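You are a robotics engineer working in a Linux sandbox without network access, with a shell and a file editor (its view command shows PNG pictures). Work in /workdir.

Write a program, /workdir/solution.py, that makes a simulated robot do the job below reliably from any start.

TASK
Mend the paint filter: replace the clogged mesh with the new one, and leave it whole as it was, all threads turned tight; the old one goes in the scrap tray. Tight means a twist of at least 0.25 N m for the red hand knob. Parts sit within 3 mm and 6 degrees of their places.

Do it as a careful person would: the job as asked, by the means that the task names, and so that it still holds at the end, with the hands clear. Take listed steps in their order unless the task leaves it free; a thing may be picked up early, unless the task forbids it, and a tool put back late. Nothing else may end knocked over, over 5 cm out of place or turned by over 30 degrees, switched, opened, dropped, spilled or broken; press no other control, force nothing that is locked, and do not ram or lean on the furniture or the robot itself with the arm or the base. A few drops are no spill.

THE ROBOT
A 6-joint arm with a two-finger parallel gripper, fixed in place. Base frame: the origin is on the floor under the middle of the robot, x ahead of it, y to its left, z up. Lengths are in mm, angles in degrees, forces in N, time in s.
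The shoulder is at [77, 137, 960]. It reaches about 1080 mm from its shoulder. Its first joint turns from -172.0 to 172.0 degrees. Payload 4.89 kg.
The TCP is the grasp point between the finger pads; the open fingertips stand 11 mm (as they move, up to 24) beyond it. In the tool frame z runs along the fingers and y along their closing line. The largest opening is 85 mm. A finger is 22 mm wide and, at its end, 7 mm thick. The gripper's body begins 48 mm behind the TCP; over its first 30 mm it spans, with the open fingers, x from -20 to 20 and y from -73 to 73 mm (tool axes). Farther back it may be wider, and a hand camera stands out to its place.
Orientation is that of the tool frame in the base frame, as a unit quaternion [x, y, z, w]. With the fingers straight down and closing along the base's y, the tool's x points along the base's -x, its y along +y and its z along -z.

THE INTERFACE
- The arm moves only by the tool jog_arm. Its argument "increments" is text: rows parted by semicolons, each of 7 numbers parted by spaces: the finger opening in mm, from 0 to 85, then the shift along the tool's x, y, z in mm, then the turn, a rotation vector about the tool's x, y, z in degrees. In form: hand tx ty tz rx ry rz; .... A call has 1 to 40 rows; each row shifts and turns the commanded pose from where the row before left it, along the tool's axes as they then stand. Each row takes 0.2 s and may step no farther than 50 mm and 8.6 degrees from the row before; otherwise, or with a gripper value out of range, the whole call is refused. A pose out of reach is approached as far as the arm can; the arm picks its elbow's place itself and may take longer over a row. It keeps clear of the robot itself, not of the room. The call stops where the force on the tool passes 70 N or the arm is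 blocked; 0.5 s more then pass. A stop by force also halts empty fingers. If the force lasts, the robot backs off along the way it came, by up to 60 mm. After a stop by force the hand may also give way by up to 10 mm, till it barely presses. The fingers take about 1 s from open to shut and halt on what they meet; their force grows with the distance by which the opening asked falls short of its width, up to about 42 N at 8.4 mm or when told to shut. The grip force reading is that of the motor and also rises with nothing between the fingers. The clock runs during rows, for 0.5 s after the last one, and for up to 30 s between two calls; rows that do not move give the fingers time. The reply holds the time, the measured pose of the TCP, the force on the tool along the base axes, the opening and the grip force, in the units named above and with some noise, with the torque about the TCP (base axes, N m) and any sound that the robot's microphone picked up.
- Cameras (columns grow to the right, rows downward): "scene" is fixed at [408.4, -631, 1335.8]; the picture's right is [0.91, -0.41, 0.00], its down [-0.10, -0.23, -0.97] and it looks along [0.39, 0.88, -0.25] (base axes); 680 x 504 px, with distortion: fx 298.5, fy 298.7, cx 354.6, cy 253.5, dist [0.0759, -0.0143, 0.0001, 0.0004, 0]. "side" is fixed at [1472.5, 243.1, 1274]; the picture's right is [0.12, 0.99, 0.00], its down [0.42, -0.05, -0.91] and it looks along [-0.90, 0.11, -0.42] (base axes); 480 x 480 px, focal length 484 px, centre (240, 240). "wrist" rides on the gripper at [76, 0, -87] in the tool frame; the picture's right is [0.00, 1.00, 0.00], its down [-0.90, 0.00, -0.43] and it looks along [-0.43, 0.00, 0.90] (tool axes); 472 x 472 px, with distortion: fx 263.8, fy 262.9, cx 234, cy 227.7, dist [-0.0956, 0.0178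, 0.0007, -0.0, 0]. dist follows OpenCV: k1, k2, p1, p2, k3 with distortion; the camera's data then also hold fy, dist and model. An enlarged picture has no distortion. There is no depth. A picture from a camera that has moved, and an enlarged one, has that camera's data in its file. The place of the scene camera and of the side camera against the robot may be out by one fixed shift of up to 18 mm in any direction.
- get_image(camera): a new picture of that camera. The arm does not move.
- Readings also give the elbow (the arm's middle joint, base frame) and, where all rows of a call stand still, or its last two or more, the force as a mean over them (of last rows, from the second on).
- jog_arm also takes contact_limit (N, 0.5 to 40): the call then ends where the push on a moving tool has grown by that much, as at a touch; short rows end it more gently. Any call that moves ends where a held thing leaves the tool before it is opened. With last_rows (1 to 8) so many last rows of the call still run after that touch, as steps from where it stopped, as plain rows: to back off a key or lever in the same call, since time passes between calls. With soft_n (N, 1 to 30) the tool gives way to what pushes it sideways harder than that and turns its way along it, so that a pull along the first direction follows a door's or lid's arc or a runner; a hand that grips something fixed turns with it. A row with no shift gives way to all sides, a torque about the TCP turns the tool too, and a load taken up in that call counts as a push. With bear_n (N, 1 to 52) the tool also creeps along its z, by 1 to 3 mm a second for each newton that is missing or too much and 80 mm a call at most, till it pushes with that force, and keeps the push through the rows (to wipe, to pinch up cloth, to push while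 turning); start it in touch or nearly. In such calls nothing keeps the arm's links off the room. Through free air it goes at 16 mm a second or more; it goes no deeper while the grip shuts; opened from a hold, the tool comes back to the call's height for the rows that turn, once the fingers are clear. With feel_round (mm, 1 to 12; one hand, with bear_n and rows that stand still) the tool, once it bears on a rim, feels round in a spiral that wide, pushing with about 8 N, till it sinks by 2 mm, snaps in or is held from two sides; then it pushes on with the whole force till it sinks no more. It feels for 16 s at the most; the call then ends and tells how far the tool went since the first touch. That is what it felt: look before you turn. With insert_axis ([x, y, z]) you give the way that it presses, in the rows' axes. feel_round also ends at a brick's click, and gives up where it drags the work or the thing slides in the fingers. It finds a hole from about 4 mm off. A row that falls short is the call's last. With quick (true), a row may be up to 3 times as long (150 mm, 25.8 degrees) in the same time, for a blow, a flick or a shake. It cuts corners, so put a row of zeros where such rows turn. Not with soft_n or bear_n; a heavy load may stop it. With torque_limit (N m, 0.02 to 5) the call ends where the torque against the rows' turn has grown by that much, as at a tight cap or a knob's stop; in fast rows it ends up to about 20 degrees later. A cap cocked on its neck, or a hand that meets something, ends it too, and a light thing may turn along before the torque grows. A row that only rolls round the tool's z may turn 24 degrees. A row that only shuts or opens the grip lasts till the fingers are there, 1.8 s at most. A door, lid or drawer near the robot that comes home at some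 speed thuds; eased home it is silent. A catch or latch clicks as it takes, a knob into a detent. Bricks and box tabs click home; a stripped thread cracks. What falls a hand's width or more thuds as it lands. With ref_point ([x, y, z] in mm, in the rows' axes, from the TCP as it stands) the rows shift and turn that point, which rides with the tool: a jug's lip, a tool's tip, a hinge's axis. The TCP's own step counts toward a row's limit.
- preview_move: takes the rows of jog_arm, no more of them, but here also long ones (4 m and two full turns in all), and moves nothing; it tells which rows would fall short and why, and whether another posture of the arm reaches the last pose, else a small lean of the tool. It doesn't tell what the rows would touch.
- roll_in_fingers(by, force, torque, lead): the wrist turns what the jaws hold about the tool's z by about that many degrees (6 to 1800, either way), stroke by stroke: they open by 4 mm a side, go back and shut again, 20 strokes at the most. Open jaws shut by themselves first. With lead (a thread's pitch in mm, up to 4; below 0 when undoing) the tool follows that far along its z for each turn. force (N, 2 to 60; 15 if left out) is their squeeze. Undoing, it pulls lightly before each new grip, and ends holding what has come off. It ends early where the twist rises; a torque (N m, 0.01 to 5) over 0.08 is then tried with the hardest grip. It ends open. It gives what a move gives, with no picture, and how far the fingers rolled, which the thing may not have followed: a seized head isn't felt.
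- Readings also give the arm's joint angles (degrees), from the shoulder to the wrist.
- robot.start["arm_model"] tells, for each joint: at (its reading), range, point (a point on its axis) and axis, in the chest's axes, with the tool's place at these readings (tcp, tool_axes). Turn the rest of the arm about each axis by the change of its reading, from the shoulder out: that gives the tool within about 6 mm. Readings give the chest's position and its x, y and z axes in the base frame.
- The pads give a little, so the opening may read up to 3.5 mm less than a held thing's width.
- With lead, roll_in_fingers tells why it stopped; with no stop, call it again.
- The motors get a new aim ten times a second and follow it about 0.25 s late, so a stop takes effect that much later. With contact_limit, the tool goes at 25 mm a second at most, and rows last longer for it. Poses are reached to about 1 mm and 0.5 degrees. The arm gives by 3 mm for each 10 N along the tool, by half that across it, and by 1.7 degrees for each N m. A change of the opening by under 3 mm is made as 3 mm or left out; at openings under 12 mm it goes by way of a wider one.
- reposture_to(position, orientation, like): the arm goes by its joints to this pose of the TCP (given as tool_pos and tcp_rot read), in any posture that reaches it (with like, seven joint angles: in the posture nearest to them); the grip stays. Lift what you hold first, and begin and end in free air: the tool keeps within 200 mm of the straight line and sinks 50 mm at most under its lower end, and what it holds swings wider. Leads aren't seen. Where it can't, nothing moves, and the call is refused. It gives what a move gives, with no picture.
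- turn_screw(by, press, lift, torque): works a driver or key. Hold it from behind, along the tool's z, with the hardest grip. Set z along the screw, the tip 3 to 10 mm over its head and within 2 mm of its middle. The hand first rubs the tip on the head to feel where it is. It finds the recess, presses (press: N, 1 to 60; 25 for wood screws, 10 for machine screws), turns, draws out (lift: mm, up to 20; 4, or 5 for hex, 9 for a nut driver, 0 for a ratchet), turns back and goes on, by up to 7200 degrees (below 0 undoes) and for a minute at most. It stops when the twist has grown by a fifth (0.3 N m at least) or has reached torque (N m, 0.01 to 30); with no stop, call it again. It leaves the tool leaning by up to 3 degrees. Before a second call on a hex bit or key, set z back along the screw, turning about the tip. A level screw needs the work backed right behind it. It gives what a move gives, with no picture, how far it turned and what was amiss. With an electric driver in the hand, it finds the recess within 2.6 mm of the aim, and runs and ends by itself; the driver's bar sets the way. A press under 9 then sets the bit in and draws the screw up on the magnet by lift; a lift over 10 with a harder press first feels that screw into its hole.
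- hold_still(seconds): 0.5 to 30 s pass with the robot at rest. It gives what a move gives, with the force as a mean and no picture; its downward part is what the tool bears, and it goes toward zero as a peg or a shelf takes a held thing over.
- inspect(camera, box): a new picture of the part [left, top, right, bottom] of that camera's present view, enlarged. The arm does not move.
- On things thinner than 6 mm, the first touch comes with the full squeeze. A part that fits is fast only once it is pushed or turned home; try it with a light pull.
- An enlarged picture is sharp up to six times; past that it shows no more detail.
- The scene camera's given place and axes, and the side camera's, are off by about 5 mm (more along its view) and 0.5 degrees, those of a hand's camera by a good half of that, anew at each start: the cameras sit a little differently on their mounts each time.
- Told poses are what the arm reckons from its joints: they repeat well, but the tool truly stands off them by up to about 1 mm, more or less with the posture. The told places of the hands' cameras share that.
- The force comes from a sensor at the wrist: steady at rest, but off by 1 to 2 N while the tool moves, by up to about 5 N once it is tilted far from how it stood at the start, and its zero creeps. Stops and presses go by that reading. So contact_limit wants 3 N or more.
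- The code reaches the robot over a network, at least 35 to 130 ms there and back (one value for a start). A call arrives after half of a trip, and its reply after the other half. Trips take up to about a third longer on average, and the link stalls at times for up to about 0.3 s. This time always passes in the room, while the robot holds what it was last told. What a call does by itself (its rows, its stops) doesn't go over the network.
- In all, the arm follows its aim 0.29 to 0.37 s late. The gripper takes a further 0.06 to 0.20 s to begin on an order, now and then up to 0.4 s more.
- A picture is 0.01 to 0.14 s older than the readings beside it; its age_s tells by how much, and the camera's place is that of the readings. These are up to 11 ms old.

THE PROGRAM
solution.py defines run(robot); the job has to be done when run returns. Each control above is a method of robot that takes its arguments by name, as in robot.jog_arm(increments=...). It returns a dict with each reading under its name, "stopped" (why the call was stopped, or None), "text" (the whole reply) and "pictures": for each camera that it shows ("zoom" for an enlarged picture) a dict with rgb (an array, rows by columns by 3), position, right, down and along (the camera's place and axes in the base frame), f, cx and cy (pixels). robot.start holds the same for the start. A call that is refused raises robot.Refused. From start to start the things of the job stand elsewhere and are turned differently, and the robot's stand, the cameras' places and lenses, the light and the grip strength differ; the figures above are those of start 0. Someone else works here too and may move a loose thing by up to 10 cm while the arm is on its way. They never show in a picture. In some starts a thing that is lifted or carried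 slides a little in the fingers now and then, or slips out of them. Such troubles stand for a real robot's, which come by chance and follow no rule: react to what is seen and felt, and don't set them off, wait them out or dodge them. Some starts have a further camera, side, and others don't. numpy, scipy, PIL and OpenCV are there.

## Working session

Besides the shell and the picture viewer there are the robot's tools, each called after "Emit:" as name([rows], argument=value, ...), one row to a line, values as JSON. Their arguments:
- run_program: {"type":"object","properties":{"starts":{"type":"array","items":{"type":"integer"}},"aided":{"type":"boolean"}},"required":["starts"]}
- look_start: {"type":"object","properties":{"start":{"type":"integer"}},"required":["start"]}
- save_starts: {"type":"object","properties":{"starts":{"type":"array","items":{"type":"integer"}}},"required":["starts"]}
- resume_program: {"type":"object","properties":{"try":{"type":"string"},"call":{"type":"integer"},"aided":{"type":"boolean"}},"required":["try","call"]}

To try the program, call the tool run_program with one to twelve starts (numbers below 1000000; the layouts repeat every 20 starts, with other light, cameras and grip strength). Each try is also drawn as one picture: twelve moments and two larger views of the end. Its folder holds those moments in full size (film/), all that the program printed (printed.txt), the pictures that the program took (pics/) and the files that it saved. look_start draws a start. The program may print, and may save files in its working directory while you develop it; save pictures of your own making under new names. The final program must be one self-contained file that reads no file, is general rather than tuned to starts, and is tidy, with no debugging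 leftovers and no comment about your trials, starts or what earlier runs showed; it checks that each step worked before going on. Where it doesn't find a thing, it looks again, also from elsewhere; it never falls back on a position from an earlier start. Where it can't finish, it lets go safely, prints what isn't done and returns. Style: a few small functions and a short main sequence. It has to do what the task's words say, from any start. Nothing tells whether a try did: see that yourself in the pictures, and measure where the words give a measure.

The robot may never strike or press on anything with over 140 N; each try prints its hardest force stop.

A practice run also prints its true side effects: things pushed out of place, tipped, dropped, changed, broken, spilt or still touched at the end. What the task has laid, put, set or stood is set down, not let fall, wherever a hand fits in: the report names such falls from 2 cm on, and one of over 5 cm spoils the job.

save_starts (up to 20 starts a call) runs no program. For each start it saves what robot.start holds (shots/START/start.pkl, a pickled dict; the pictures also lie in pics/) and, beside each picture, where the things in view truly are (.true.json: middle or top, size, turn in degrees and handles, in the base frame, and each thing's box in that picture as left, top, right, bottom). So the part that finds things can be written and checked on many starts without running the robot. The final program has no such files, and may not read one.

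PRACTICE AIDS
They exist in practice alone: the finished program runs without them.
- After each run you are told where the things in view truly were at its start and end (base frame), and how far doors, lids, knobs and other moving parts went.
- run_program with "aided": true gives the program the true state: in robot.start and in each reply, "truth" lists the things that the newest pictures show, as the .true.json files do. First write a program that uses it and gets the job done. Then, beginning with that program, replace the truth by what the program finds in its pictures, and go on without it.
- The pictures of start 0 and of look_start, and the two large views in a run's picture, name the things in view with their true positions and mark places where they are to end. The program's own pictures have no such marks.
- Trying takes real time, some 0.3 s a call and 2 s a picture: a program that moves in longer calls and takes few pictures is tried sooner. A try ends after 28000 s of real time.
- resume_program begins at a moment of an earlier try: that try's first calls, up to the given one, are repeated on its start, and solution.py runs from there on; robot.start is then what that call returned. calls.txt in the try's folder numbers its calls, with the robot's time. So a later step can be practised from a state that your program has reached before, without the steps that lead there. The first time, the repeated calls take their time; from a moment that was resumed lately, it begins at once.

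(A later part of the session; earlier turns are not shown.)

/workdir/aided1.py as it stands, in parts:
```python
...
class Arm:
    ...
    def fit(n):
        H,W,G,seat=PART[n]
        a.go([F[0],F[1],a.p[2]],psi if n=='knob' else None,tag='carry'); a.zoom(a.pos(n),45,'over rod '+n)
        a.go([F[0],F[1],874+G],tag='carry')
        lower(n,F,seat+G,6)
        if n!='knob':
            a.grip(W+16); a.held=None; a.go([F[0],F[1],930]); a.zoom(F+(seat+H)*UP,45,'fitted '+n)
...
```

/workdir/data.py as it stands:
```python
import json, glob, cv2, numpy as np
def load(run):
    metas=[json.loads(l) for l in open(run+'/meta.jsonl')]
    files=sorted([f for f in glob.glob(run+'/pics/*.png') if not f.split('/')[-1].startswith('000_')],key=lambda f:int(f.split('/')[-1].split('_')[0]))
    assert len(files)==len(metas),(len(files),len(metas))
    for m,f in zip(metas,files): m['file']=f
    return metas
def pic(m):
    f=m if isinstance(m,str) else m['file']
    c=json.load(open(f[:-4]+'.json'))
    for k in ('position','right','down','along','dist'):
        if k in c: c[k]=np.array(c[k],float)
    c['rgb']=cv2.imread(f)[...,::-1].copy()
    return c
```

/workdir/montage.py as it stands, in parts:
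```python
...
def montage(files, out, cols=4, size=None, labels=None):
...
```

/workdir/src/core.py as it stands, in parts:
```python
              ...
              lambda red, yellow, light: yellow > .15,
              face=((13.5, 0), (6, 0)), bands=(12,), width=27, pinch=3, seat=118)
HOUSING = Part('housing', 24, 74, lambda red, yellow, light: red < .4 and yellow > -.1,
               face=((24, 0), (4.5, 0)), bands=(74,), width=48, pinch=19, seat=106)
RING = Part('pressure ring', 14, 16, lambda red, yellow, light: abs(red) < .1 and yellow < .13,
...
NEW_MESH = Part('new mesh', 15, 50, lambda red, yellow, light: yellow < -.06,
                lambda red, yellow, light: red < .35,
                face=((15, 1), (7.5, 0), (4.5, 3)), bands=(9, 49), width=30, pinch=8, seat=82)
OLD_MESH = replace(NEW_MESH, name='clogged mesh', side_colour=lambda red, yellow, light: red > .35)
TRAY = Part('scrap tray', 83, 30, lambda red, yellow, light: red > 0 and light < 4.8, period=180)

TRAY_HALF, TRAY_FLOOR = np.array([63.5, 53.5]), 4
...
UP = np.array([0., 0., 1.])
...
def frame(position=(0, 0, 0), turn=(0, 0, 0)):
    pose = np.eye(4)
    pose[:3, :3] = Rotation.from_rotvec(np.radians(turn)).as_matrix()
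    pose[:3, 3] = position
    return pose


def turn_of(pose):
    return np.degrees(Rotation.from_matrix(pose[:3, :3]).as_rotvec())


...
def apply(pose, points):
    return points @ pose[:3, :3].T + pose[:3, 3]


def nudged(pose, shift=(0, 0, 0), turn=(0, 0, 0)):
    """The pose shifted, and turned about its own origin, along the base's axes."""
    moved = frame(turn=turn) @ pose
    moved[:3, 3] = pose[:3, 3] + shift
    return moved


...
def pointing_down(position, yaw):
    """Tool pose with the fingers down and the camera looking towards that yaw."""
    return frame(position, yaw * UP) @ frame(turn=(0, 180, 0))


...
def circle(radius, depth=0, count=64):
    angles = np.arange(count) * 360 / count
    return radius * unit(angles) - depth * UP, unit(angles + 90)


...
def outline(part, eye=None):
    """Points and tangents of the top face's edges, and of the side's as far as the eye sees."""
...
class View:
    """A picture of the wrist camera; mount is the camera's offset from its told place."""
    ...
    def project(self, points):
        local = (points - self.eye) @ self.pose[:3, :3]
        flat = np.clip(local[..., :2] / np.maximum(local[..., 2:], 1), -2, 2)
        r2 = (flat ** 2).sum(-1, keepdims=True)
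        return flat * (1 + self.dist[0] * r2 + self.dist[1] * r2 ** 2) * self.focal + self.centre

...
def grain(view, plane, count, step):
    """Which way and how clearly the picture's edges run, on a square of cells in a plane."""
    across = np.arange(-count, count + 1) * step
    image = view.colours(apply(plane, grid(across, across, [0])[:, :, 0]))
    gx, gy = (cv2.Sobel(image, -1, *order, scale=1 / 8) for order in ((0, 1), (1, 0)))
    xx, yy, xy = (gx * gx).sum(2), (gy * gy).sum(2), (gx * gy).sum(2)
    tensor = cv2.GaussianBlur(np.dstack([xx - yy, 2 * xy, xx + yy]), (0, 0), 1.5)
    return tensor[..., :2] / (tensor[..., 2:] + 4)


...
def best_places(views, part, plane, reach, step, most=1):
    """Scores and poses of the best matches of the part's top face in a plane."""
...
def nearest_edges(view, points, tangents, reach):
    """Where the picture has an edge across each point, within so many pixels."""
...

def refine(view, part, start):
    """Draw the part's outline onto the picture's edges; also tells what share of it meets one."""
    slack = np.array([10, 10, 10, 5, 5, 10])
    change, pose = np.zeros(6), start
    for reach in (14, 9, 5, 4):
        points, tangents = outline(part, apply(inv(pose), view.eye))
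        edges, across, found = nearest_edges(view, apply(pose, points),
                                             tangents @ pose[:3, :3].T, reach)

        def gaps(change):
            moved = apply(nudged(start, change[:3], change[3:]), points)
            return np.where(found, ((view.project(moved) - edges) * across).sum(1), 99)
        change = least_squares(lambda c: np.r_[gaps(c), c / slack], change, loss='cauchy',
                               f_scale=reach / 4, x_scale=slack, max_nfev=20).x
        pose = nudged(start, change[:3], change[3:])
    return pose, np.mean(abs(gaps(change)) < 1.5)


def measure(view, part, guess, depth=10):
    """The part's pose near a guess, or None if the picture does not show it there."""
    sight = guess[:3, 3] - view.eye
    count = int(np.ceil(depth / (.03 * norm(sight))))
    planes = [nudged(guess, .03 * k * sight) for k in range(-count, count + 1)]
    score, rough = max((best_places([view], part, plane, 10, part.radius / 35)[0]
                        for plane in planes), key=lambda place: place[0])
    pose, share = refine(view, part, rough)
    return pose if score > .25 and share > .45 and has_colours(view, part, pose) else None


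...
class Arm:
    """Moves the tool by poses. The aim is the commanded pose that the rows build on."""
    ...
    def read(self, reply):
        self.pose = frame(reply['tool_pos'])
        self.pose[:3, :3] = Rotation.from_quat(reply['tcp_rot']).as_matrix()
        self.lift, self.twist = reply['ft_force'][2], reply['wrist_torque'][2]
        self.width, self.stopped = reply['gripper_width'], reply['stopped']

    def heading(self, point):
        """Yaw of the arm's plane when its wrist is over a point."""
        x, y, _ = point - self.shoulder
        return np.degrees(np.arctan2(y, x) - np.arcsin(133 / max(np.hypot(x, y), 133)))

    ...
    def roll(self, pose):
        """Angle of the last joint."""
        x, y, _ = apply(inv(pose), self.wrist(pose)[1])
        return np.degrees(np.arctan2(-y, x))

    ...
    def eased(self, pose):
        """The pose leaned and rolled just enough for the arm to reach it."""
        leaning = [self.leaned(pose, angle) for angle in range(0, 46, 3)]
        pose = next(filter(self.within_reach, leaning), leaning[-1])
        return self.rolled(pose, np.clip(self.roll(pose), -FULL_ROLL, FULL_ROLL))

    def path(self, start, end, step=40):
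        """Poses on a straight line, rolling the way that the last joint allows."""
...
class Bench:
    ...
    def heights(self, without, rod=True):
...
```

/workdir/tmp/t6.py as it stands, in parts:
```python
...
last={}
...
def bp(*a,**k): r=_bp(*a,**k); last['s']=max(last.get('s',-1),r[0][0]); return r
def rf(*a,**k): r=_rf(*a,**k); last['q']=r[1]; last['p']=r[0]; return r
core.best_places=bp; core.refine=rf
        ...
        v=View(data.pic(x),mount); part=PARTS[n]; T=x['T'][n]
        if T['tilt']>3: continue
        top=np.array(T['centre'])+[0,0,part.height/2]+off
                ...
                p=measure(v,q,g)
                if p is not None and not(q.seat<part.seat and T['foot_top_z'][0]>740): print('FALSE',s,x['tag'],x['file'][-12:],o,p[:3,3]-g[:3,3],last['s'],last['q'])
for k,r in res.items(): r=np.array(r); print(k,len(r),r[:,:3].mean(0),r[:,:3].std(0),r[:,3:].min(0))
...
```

```bash
cd /workdir && python3 - <<'EOF'
import re
s=open('src/core.py').read()
s=s.replace('''    tensor = cv2.GaussianBlur(np.dstack([xx - yy, 2 * xy, xx + yy]), (0, 0), 1.5)
    return tensor[..., :2] / (tensor[..., 2:] + 4)''','''    tensor = cv2.GaussianBlur(np.dstack([xx - yy, 2 * xy, xx + yy]), (0, 0), .8)
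    around = cv2.GaussianBlur(xx + yy, (0, 0), 3)[..., None]
    return tensor[..., :2] / (tensor[..., 2:] + around + 3)''')
s=s.replace('''    for reach in (14, 9, 5, 4):
        points, tangents = outline(part, apply(inv(pose), view.eye))
''','''    for reach in (10, 7, 5, 4, 4):
        points, tangents = outline(part, apply(inv(pose), view.eye))
        off_pads = abs(points @ pose[:3, :3].T @ view.pose[:3, 0]) < part.width / 2 - .8
        points, tangents = points[off_pads], tangents[off_pads]
''')
s=s.replace('''    return pose, np.mean(abs(gaps(change)) < 1.5)''','''    return np.mean(np.exp(-(gaps(change) / 1.2) ** 2)), pose''')
s=s.replace('''    score, rough = max((best_places([view], part, plane, 10, part.radius / 35)[0]
                        for plane in planes), key=lambda place: place[0])
    pose, share = refine(view, part, rough)
''','''    places = sorted((best_places([view], part, plane, 10, part.radius / 40)[0] for plane in planes),
                    key=lambda place: -place[0])
    score = places[0][0]
    share, pose = max((refine(view, part, rough) for _, rough in places[:3]),
                      key=lambda fit: fit[0])
''')
s=s.replace("score > .25 and share > .45","score > .12 and share > .35")
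s=s.replace("count = int(np.ceil(depth / (.03 * norm(sight))))","count = int(np.ceil(depth / (.025 * norm(sight))))").replace("nudged(guess, .03 * k * sight)","nudged(guess, .025 * k * sight)")
s=s.replace("face=((15, 1), (7.5, 0), (4.5, 3))","face=((15, 1), (14, 0), (7.5, 0), (4.5, 3))").replace("face=((13.5, 0), (6, 0))","face=((13.5, 0), (6, 0), (4.5, 1.5))")
s=s.replace("light < 4.8, period=180)","light < 4.8,\n            period=180, width=170)")
open('src/core.py','w').write(s)
t=open('tmp/t6.py').read()
t=t.replace("last['q']=r[1]; last['p']=r[0]; return r","last.update(q=r[0],p=r[1]) if r[0]>last.get('q',-1) else 0; return r")
t=t.replace("                if p is not None and","                neg.append((last['s'],last['q'])) if not(q.seat<part.seat and T['foot_top_z'][0]>740) and q.height!=part.height and p is None else 0\n                if p is not None and").replace("rng=np","neg=[];rng=np")
t+="print(np.percentile(neg,[50,90,99,100],axis=0))\n"
open('tmp/t6.py','w').write(t)
EOF
python3 tmp/t6.py
```

```text
FALSE 0 near housing 133_zoom.png collar [-0.14  0.61 -0.07] 0.55352724 0.7626343993516561
BAD 0 near new 190_zoom.png False [ 1.62  0.11 -2.05] 0.53952277 0.8872396690904558
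FALSE 0 near new 190_zoom.png ring [-0.06  4.29  3.64] 0.18905497 0.44066489580186696
BAD 0 near housing 227_zoom.png True [ 10.1   -0.54 -15.95] 0.4016533 0.17825345838677495
BAD 0 gripped housing 230_zoom.png True [ 4.62 -1.62 -7.12] 0.25904477 0.33505761038395687
FALSE 0 fitted housing 240_zoom.png collar [ 0.27  0.25 -0.43] 0.561846 0.8156110585558425
BAD 2 carried housing 142_zoom.png True [ 5.14 -0.15 -6.32] 0.59823895 0.2669137109661611
BAD 2 near new 200_zoom.png False [ 0.6  -0.05 -2.21] 0.5417919 0.8956095608296837
FALSE 2 near new 200_zoom.png ring [ 0.16 -0.15 -5.12] 0.21645036 0.36808559413556124
BAD 4 carried old 182_zoom.png False [ 1.09  0.57 -2.11] 0.41098803 0.8808911238519423
BAD 7 near housing 133_zoom.png True [  9.    -0.49 -18.28] 0.51136494 0.27631834922189374
FALSE 7 near housing 133_zoom.png collar [ 0.06 -0.33  0.07] 0.5847633 0.851610787251164
BAD 7 lifted housing 138_zoom.png True [ 4.53  1.78 -5.53] 0.22970456 0.32964780482389855
BAD 7 near new 190_zoom.png False [ 0.4  -0.16 -1.84] 0.50884426 0.8527126578694015
FALSE 7 near new 190_zoom.png collar [-0.14 -6.68  6.73] 0.21361455 0.4109213006376625
FALSE 7 fitted ring 226_zoom.png housing [ -1.31  -0.98 -15.74] 0.1757016 0.37078399281694585
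BAD 7 lifted housing 237_zoom.png True [ 3.59  0.95 -4.57] 0.2570506 0.31515269013508057
FALSE 7 fitted housing 250_zoom.png collar [ 0.08  1.6  -0.79] 0.5894629 0.8028070344640573
BAD 7 near collar 255_zoom.png False [ 0.59  0.87 -7.56] 0.4403747 0.7932726817712632
BAD 8 near new 191_zoom.png False [ 0.91 -0.64 -2.43] 0.5527091 0.8860121961531862
FALSE 8 near new 191_zoom.png collar [-0.64  7.16  5.88] 0.20748217 0.4203038706871136
BAD 8 fitted housing 241_zoom.png True [  9.31  -0.2  -22.27] 0.473574 0.29659102254415864
BAD 15 near new 189_zoom.png False [ 1.44  0.28 -2.  ] 0.5512003 0.8908292929175252
BAD 15 lifted new 195_zoom.png False [ 3.19 -0.02 -4.01] 0.49417937 0.7212727993639303
BAD 15 over rod housing 234_zoom.png True [ 7.75 -0.75 -8.27] 0.4216764 0.2294506605206665
BAD 15 fitted housing 240_zoom.png False [-1.5  -0.1   3.05] 0.54313314 0.6999322982190805
('knob', False) 35 [ 0.03 -0.03 -0.28] [0.32 0.29 0.38] [0.39 0.8 ]
('collar', True) 17 [-0.02 -0.19 -0.03] [0.35 0.3  0.2 ] [0.47 0.74]
('collar', False) 34 [ 0.07 -0.1  -0.14] [0.32 0.4  0.34] [0.34 0.69]
('housing', True) 14 [-0.22  0.1   0.54] [0.42 0.23 0.73] [0.39 0.64]
('housing', False) 31 [-0.19 -0.   -0.06] [0.56 0.34 0.48] [0.18 0.38]
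('ring', True) 16 [ 0.24  0.17 -0.48] [0.35 0.31 0.19] [0.48 0.8 ]
('ring', False) 36 [ 0.16  0.09 -0.43] [0.41 0.35 0.32] [0.26 0.51]
('old', True) 6 [ 0.11  0.02 -0.16] [0.13 0.13 0.09] [0.34 0.7 ]
('old', False) 16 [ 0.25  0.11 -0.34] [0.51 0.48 0.59] [0.32 0.69]
('new', False) 17 [ 0.48  0.02 -0.7 ] [0.39 0.37 0.35] [0.41 0.89]
('new', True) 7 [ 0.18  0.18 -0.74] [0.38 0.31 0.36] [0.39 0.68]
('knob', True) 4 [-0.33  0.3  -0.35] [0.12 0.25 0.06] [0.53 0.84]
192.47928929328918 250
[[0.15 0.24]
 [0.4  0.39]
 [0.62 0.54]
 [0.67 0.62]]
```

```bash
cd /workdir && rm -f tmp/m.png; cat > tmp/t7.py <<'EOF'
import sys,time,pickle; sys.path.insert(0,'src'); sys.path.insert(0,'.')
import core
from core import *
import data, montage
np.set_printoptions(precision=2,suppress=True,linewidth=170)
cal=pickle.load(open('tmp/cal.pkl','rb'))
ims=[]
def draw(view, part, pose):
    im = view.raw[..., ::-1].astype(np.uint8).copy()
    p, t = outline(part, apply(inv(pose), view.eye))
    for k, q in enumerate(view.project(apply(pose, p))):
        cv2.circle(im, tuple(int(x) for x in q * 8), 6, (0, 255, 0), -1, cv2.LINE_AA, 3)
    return im
for s,f in ((0,'227'),(2,'142'),(8,'241'),(15,'234'),(7,'237'),(8,'191')):
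    m=data.load('runs/011_start%d'%s); mount=cal[s][0]; off=np.r_[cal[s][1]-m[5]['T']['knob']['centre'][:2],0]
    x=[x for x in m if f+'_' in x['file'][-13:]][0]; n=x['tag'].split()[-1]; part=HOUSING if n=='housing' else NEW_MESH
    c=data.pic(x); v=View(c,mount); v.raw=c['rgb']; T=x['T'][n]; top=np.array(T['centre'])+[0,0,part.height/2]+off
    sh,p=refine(v,part,frame(top)); print(s,f,sh,p[:3,3]-top,turn_of(p)); ims.append(draw(v,part,p))
montage.montage(ims,'tmp/m.png',3,560)
EOF
python3 tmp/t7.py
```

```text
0 227 0.7432060586375507 [-0.24  0.24  0.95] [-0.1   0.2  -5.28]
2 142 0.9446968222321762 [ 0.01 -0.08  0.24] [-0.26 -0.14 -4.67]
8 241 0.8686619285426161 [0.25 0.2  0.37] [ 0.14  0.14 -8.31]
15 234 0.7844836568228013 [ 0.44  0.36 -0.6 ] [-0.05  0.07 -0.33]
7 237 0.5666304448555093 [ 0.54 -0.24  0.22] [0.09 0.1  6.15]
8 191 0.857170038604382 [-0.64  0.57  1.89] [-0.37 -0.11  6.64]
```

View /workdir/tmp/m.png

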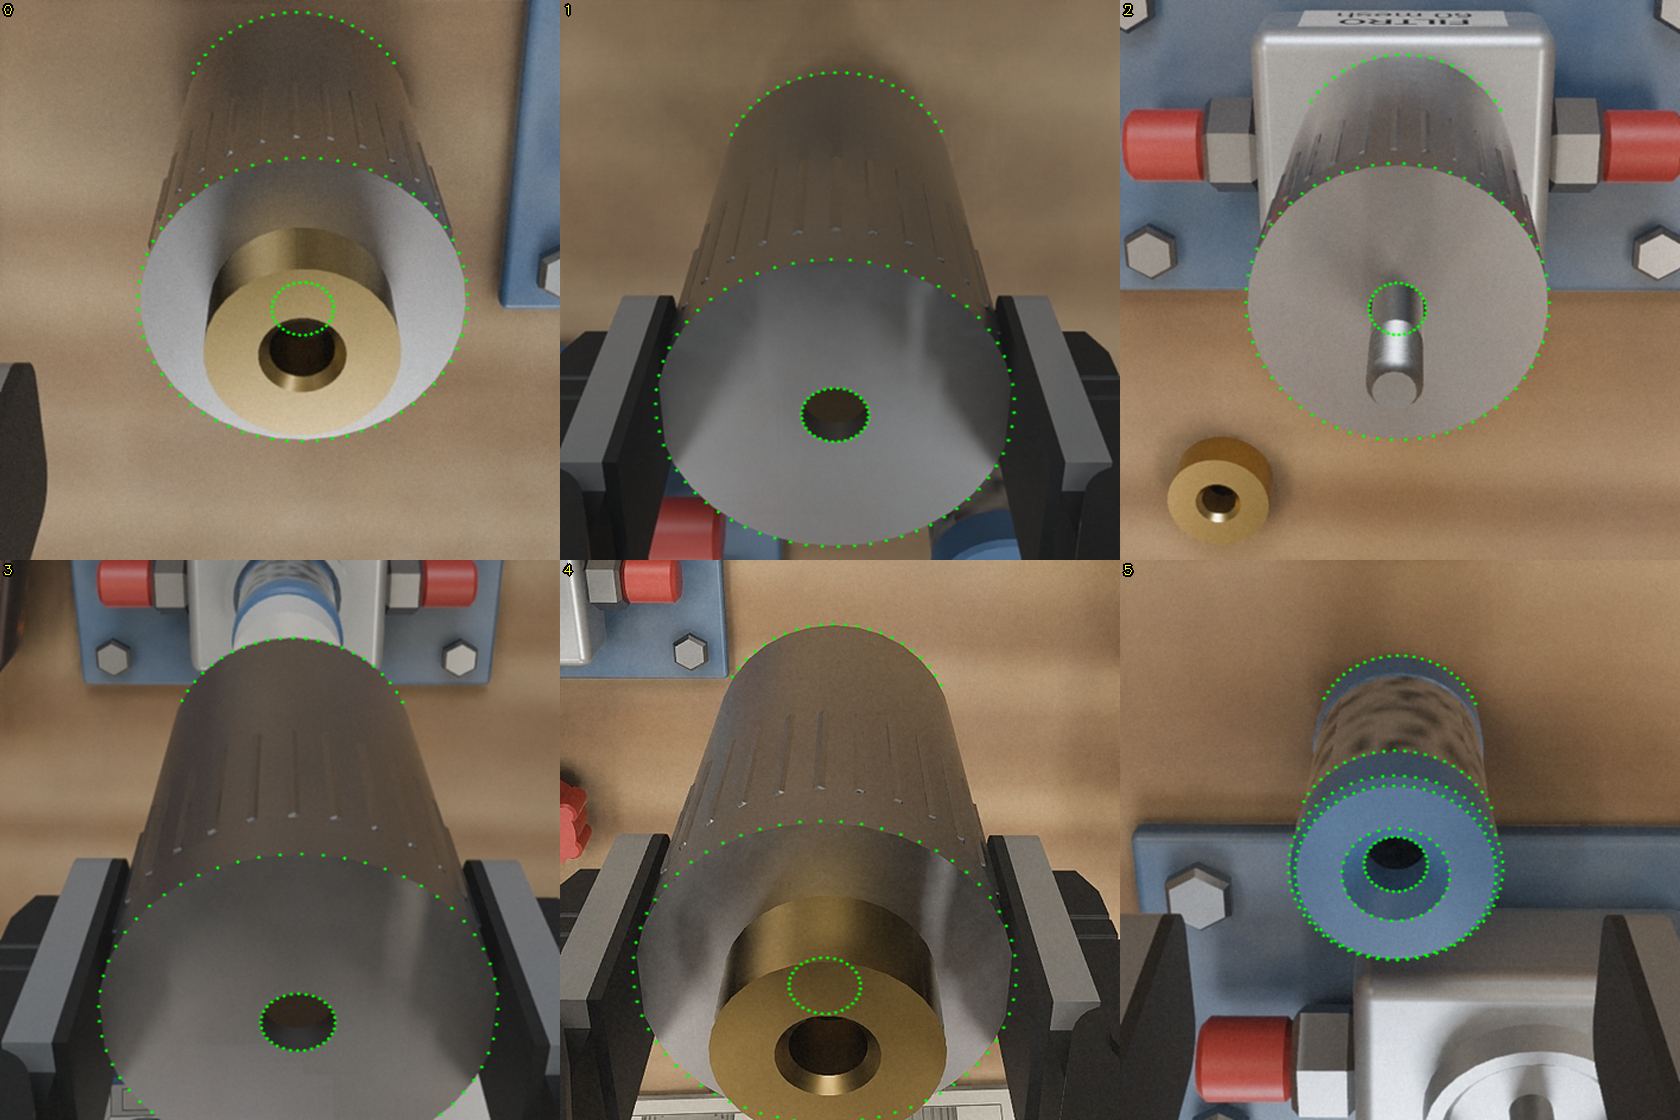

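```bash
cd /workdir && python3 - <<'EOF'
s=open('src/core.py').read()
a=s.index('def refine('); b=s.index('def measure(')
s=s[:a]+'''def refine(view, part, pose):
    """Draw the part's outline onto the picture's edges; gives how well it meets them, and where."""
    slack = np.array([10, 10, 10, 5, 5, 10 if part.period else .01])
    for reach in (10, 7, 5, 4, 4):
        points, tangents = outline(part, apply(inv(pose), view.eye))
        off_pads = abs(points @ pose[:3, :3].T @ view.pose[:3, 0]) < part.width / 2 - .8
        points, tangents = points[off_pads], tangents[off_pads] @ pose[:3, :3].T
        edges, across, found = nearest_edges(view, apply(pose, points), tangents, reach)

        def changed(change):
            return pose @ frame(*np.split(change * slack, 2))

        def gaps(change):
            seen = view.project(apply(changed(change), points))
            return np.where(found, ((seen - edges) * across).sum(1), 99)
        change = least_squares(lambda c: np.r_[gaps(c), 2 * c], np.zeros(6), loss='soft_l1',
                               f_scale=reach / 10, max_nfev=12).x
        share, pose = np.mean(np.exp(-(gaps(change) / 1.2) ** 2)), changed(change)
    return share, pose


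'''+s[b:]
s=s.replace("loss='soft_l1',\n                               f_scale=reach / 10","loss='cauchy',\n                               f_scale=reach / 5")
s=s.replace("score > .12 and share > .35","score > .15 and share > .45")
open('src/core.py','w').write(s)
t=open('tmp/t6.py').read()
t=t.replace("if T['tilt']>3: continue","if T['tilt']>3 or s in(0,7) and n in('housing','collar'): continue")
open('tmp/t6.py','w').write(t)
EOF
python3 tmp/t6.py
```

```text
BAD 4 gripped housing 137_zoom.png True [ 0.08 -0.25 -0.3 ] 0.303827 0.44150736304302773
BAD 8 gripped housing 137_zoom.png True [-0.78  0.2   0.53] 0.24615505 0.40845623294985084
BAD 8 fitted housing 241_zoom.png False [-1.33 -0.29  2.13] 0.49957603 0.7037872908479639
('knob', False) 35 [ 0.02 -0.03 -0.28] [0.32 0.29 0.38] [0.38 0.8 ]
('ring', True) 16 [ 0.23  0.17 -0.47] [0.35 0.31 0.19] [0.48 0.8 ]
('ring', False) 36 [ 0.15  0.09 -0.41] [0.41 0.35 0.31] [0.28 0.5 ]
('old', True) 6 [ 0.07  0.02 -0.07] [0.14 0.13 0.11] [0.35 0.7 ]
('old', False) 17 [-0.01  0.14 -0.05] [0.22 0.48 0.39] [0.32 0.68]
('new', True) 12 [-0.08  0.07 -0.15] [0.49 0.35 0.46] [0.39 0.65]
('new', False) 18 [ 0.07  0.03 -0.18] [0.33 0.36 0.2 ] [0.41 0.89]
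('knob', True) 4 [-0.35  0.3  -0.32] [0.13 0.25 0.05] [0.52 0.84]
('collar', True) 12 [-0.04 -0.23 -0.03] [0.29 0.34 0.18] [0.53 0.73]
('collar', False) 24 [ 0.03 -0.14 -0.11] [0.36 0.36 0.28] [0.35 0.69]
('housing', True) 11 [-0.49  0.04  0.9 ] [0.3  0.18 0.31] [0.52 0.63]
('housing', False) 22 [-0.7  -0.02  0.37] [0.35 0.32 0.26] [0.28 0.71]
111.18635272979736 216
[[0.16 0.25]
 [0.41 0.46]
 [0.62 0.57]
 [0.67 0.59]]
```

```bash
cd /workdir && sed -i "s/HOUSING = Part('housing', 24, 74/HOUSING = Part('housing', 24.15, 74/; s/face=((24, 0), (4.5, 0))/face=((24.15, 0), (4.5, 0))/; s/share > .45/share > .38/" src/core.py && python3 tmp/t6.py | grep -i "housing\|FALSE\|BAD"; cat > src/debug.py <<'EOF'


# ======== development only
import sys, time, traceback
np.set_printoptions(precision=1, suppress=True, linewidth=200)
_log = open('log.txt', 'w')
_S = dict(calls=0, truth={}, last={})
def L(*a): print(*a, file=_log, flush=True)
def _who():
    names = [f.name for f in traceback.extract_stack() if f.name not in ('_who', 'wrapped', '<module>', 'follow', 'move', 'run', 'check', '<genexpr>', 'call')]
    k = max([i for i, n in enumerate(names) if n in ('shift', 'prepare', 'tighten')] or [len(names) - 4])
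    return '/'.join(names[k + 1:])
class _Robot:
    def __init__(s, r): s.r = r; s.start = r.start; s.Refused = r.Refused
    def __getattr__(s, n):
        def call(**k):
            _S['calls'] += 1
            r = getattr(s.r, n)(**k)
            for t in r.get('truth') or []: _S['truth'][t['name']] = t
            if 'tool_pos' in r:
                known = ('time_s', 'tool_pos', 'tcp_rot', 'ft_force', 'wrist_torque', 'gripper_width', 'gripper_force', 'joint angles', 'elbow', 'joints allow', 'chest', 'stopped in', 'mean force')
                extra = [l[:110] for l in r['text'].split('\n') if not l.startswith(known)]
                z = Rotation.from_quat(r['tcp_rot']).apply([0, 0, 1])
                L(_S['calls'], '%.0fs' % r['time_s'], _who(), np.array(r['tool_pos']), 'tilt %.1f' % np.degrees(np.arccos(min(1, -z[2]))), 'j6', r['joint angles'][6], 'F', np.array(r['ft_force']), 'T', r['wrist_torque'][2], 'w', r['gripper_width'], (r['stopped'] or '')[:60], extra or '')
            return r
        return call
def _wrap(owner, name, after):
    old = owner[name] if isinstance(owner, dict) else getattr(owner, name)
    def wrapped(*a, **k):
        r = old(*a, **k); after(r, *a, **k); return r
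    owner.__setitem__(name, wrapped) if isinstance(owner, dict) else setattr(owner, name, wrapped)
_l = _S['last']
_wrap(globals(), 'best_places', lambda r, *a, **k: _l.update(s=max(_l.get('s', -1), r[0][0])) if len(r) == 1 else L('   places', a[1].name, [(round(float(s), 2), p[:2, 3].round().tolist()) for s, p in r[:6]]))
_wrap(globals(), 'refine', lambda r, *a: _l.update(q=r[0], p=r[1]) if r[0] > _l.get('q', -1) else 0)
def _measured(r, view, part, guess, depth=10):
    p = _l['p']; key = {'red knob': 'red hand knob', 'brass collar': 'brass seal collar', 'housing': 'filter housing', 'pressure ring': 'white pressure ring'}.get(part.name, part.name)
    t = _S['truth'].get(key, {}); e = ''
    if 'centre' in t: e = 'err %s' % (apply(p, -part.height / 2 * UP) - t['centre'])
    L(_S['calls'], '   SEE', part.name, 'ok' if r is not None else 'NONE', p[:3, 3], 'off', p[:3, 3] - guess[:3, 3], 'turn', turn_of(p), 'sc %.2f q %.2f' % (_l['s'], _l['q']), e); _l.clear()
_wrap(globals(), 'measure', _measured)
_wrap(Camera, 'calibrate', lambda r, s, *a: L('   CAL', r, np.round(s.mount, 2).tolist()))
_wrap(Job, 'roomiest', lambda r, s, part, *a, **k: L('   PLAN', part.name, r[0][:3, 3], 'roll %.0f tilt %.0f gap %.0f' % (s.arm.roll(r[0]), np.degrees(np.arccos(min(1, -r[0][2, 2]))), r[1])))
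_wrap(Job, 'measure_hold', lambda r, s: L('   HOLD', s.in_hand[:3, 3], 'axis', np.degrees(s.in_hand[:2, 2])))
def _map(r, job, *a):
    h = job.bench.heights(None) - job.bench.table
    im = cv2.applyColorMap(np.uint8(np.clip(h * 1.25, 0, 255)), cv2.COLORMAP_JET); im[h == 0] = 255
    cv2.imwrite('map%03d.png' % _S['calls'], cv2.resize(im.transpose(1, 0, 2)[::-1], None, fx=3, fy=3, interpolation=cv2.INTER_NEAREST))
_wrap(Job, 'prepare', _map); _wrap(Job, 'survey', _map)
_run = run
def run(robot):
    global print
    import builtins
    def both(*a, **k):
        if 'file' not in k: builtins.print('##', *a, file=_log, flush=True)
        if 'file' in k or not str(a[0]).startswith('Done'): builtins.print(*a, **k)
    print = both
    _run(_Robot(robot))
EOF
cat > build.sh <<'EOF'
#!/bin/bash
cd /workdir; if [ "$1" = final ]; then cp src/core.py solution.py; else cat src/core.py src/debug.py > solution.py; fi
python3 -c "import ast;ast.parse(open('solution.py').read())"
EOF
chmod +x build.sh; ./build.sh
python3 - <<'EOF'
import sys,pickle; sys.path.insert(0,'src')
from core import *
class R: start=pickle.load(open('shots/3/start.pkl','rb'))
a=Arm(R); print(a.roll(a.pose),R.start['joint angles'],a.heading(a.pose[:3,3]))
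g=a.eased(pointing_down([900,500,1000],170)); print(g.round(2),a.roll(g))
P=[a.pose]+a.path(a.pose,g)
print(len(P),max(norm(turn_of(inv(p)@q)) for p,q in zip(P,P[1:])),max(norm((inv(p)@q)[:3,3]) for p,q in zip(P,P[1:])),[round(a.roll(p)) for p in P])
EOF
```

```text
FALSE 0 near new 190_zoom.png ring [-0.06  4.37  3.87] 0.18905497 0.44388897362874186
BAD 2 near housing 132_zoom.png False [-1.07 -0.31  1.94] 0.60318965 0.8008664325712658
BAD 4 fitted housing 241_zoom.png False [-0.4   0.29  2.06] 0.55092597 0.8377208350343941
FALSE 7 near new 190_zoom.png collar [-0.1  -6.81  7.06] 0.21361455 0.4136688938535152
BAD 8 near housing 134_zoom.png False [-0.87 -0.    1.84] 0.6096842 0.8173224844302569
FALSE 8 near new 191_zoom.png collar [-0.61  7.07  5.55] 0.20748217 0.406776052310263
BAD 8 fitted housing 241_zoom.png False [-1.61 -0.28  2.69] 0.5005458 0.8260604290722684
BAD 15 near housing 132_zoom.png False [-1.05  0.24  1.93] 0.60312426 0.7759527999384679
BAD 15 near housing 226_zoom.png False [-0.98 -0.14  1.87] 0.6267239 0.873994259515492
BAD 15 fitted housing 240_zoom.png False [-1.22 -0.1   2.19] 0.51556385 0.7276986568536286
('knob', False) 35 [ 0.02 -0.03 -0.28] [0.32 0.29 0.38] [0.38 0.8 ]
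('ring', False) 36 [ 0.15  0.09 -0.41] [0.41 0.35 0.31] [0.28 0.5 ]
('old', False) 17 [-0.01  0.14 -0.05] [0.22 0.48 0.39] [0.32 0.68]
('new', False) 18 [ 0.07  0.03 -0.18] [0.33 0.36 0.2 ] [0.41 0.89]
('collar', False) 24 [ 0.03 -0.14 -0.11] [0.36 0.36 0.28] [0.35 0.69]
('housing', False) 24 [-1.12 -0.02  0.84] [0.35 0.32 0.25] [0.25 0.4 ]
('housing', True) 5 [-0.83  0.11  1.21] [0.55 0.13 0.86] [0.51 0.5 ]
-11.371446171918354 [-11.6, -0.7, 0.0, 99.5, 98.8, 90.0, -11.5] -11.486037692747365
[[ 9.0e-01 -1.2e-01  4.2e-01  9.0e+02]
 [-2.1e-01 -9.6e-01  1.8e-01  5.0e+02]
 [ 3.8e-01 -2.5e-01 -8.9e-01  1.0e+03]
 [ 0.0e+00  0.0e+00  0.0e+00  1.0e+00]] -147.06464739189332
35 5.987963992963368 18.213393026750417 [-11, -16, -20, -24, -28, -33, -37, -41, -45, -50, -54, -58, -62, -66, -71, -75, -79, -83, -88, -92, -96, -100, -105, -109, -113, -117, -122, -126, -130, -134, -139, -143, -147, -147, -147]
```

```bash
cd /workdir && sed -i "s/HOUSING = Part('housing', 24.15, 74/HOUSING = Part('housing', 24, 74/; s/face=((24.15, 0), (4.5, 0))/face=((23.8, 0), (4.5, 0))/" src/core.py && python3 tmp/t6.py | grep -i "housing"; ./build.sh
```

```text
('housing', True) 12 [-0.01  0.01 -0.06] [0.33 0.19 0.39] [0.49 0.67]
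('housing', False) 24 [-0.21 -0.02 -0.17] [0.34 0.31 0.25] [0.24 0.42]
```

Emit:
run_program(starts=[8,17], aided=true)

```text
start 8: the program ran to its end; ended at 893 s after 435 calls; force stops 0; side effects: none; picture: runs/012_start8/film.png
truly, at the start (base frame, mm): new mesh middle [486.0, 536.0, 760.0], turned 88.0 degrees; filter housing middle [510.0, 475.0, 804.0], turned 0.0 degrees; brass seal collar middle [510.0, 475.0, 847.0], turned 0.0 degrees; red hand knob middle [510.0, 475.0, 865.0], turned 0.0 degrees; scrap tray top [661.0, 392.0, 739.0], turned 21.0 degrees
truly, at the end (base frame, mm): new mesh middle [510.0, 475.0, 792.0], turned 28.0 degrees; filter housing middle [510.0, 474.0, 804.0], turned 5.0 degrees; brass seal collar middle [511.0, 475.0, 847.0], turned -45.0 degrees; red hand knob middle [510.0, 475.0, 865.0], turned 84.0 degrees; clogged mesh middle [662.0, 391.0, 764.0], turned -120.0 degrees; scrap tray top [661.0, 392.0, 739.0], turned 21.0 degrees; steel upright middle [250.0, 500.0, 827.0], turned 0.0 degrees; scrap tray middle [661.0, 392.0, 750.0], turned 21.0 degrees; steel upright middle [250.0, 410.0, 827.0], turned 0.0 degrees; rock wool slab middle [205.0, 610.0, 826.0], turned 0.0 degrees; steel upright middle [160.0, 500.0, 827.0], turned 0.0 degrees; steel upright middle [160.0, 410.0, 827.0], turned 0.0 degrees; leaflet middle [610.0, 822.0, 868.0], turned 11.0 degrees; black leakage switch middle [828.0, 430.0, 772.0], turned 0.0 degrees; white blanking piece middle [815.0, 570.0, 746.0], turned 0.0 degrees; upright socket box middle [155.0, 338.0, 790.0], turned 0.0 degrees

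start 17: the program ran to its end; ended at 851 s after 435 calls; force stops 0; side effects: none; picture: runs/012_start17/film.png
truly, at the start (base frame, mm): new mesh middle [405.0, 376.0, 760.0], turned -12.0 degrees; filter housing middle [610.0, 425.0, 804.0], turned 0.0 degrees; brass seal collar middle [610.0, 425.0, 847.0], turned 0.0 degrees; red hand knob middle [610.0, 425.0, 865.0], turned 0.0 degrees; scrap tray top [772.0, 522.0, 739.0], turned -9.0 degrees
truly, at the end (base frame, mm): new mesh middle [610.0, 425.0, 792.0], turned -147.0 degrees; filter housing middle [610.0, 425.0, 804.0], turned -75.0 degrees; brass seal collar middle [610.0, 424.0, 847.0], turned -30.0 degrees; red hand knob middle [610.0, 425.0, 865.0], turned 21.0 degrees; clogged mesh middle [773.0, 522.0, 764.0], turned 0.0 degrees; scrap tray top [772.0, 522.0, 739.0], turned -9.0 degrees; steel upright middle [350.0, 450.0, 827.0], turned 0.0 degrees; steel upright middle [350.0, 360.0, 827.0], turned 0.0 degrees; scrap tray middle [772.0, 522.0, 750.0], turned -9.0 degrees; rock wool slab middle [305.0, 560.0, 826.0], turned 0.0 degrees; steel upright middle [260.0, 450.0, 827.0], turned 0.0 degrees; steel upright middle [260.0, 360.0, 827.0], turned 0.0 degrees; black leakage switch middle [928.0, 380.0, 772.0], turned 0.0 degrees; white blanking piece middle [915.0, 520.0, 746.0], turned 0.0 degrees; leaflet middle [685.0, 807.0, 868.0], turned -16.0 degrees; upright socket box middle [255.0, 288.0, 790.0], turned 0.0 degrees
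```

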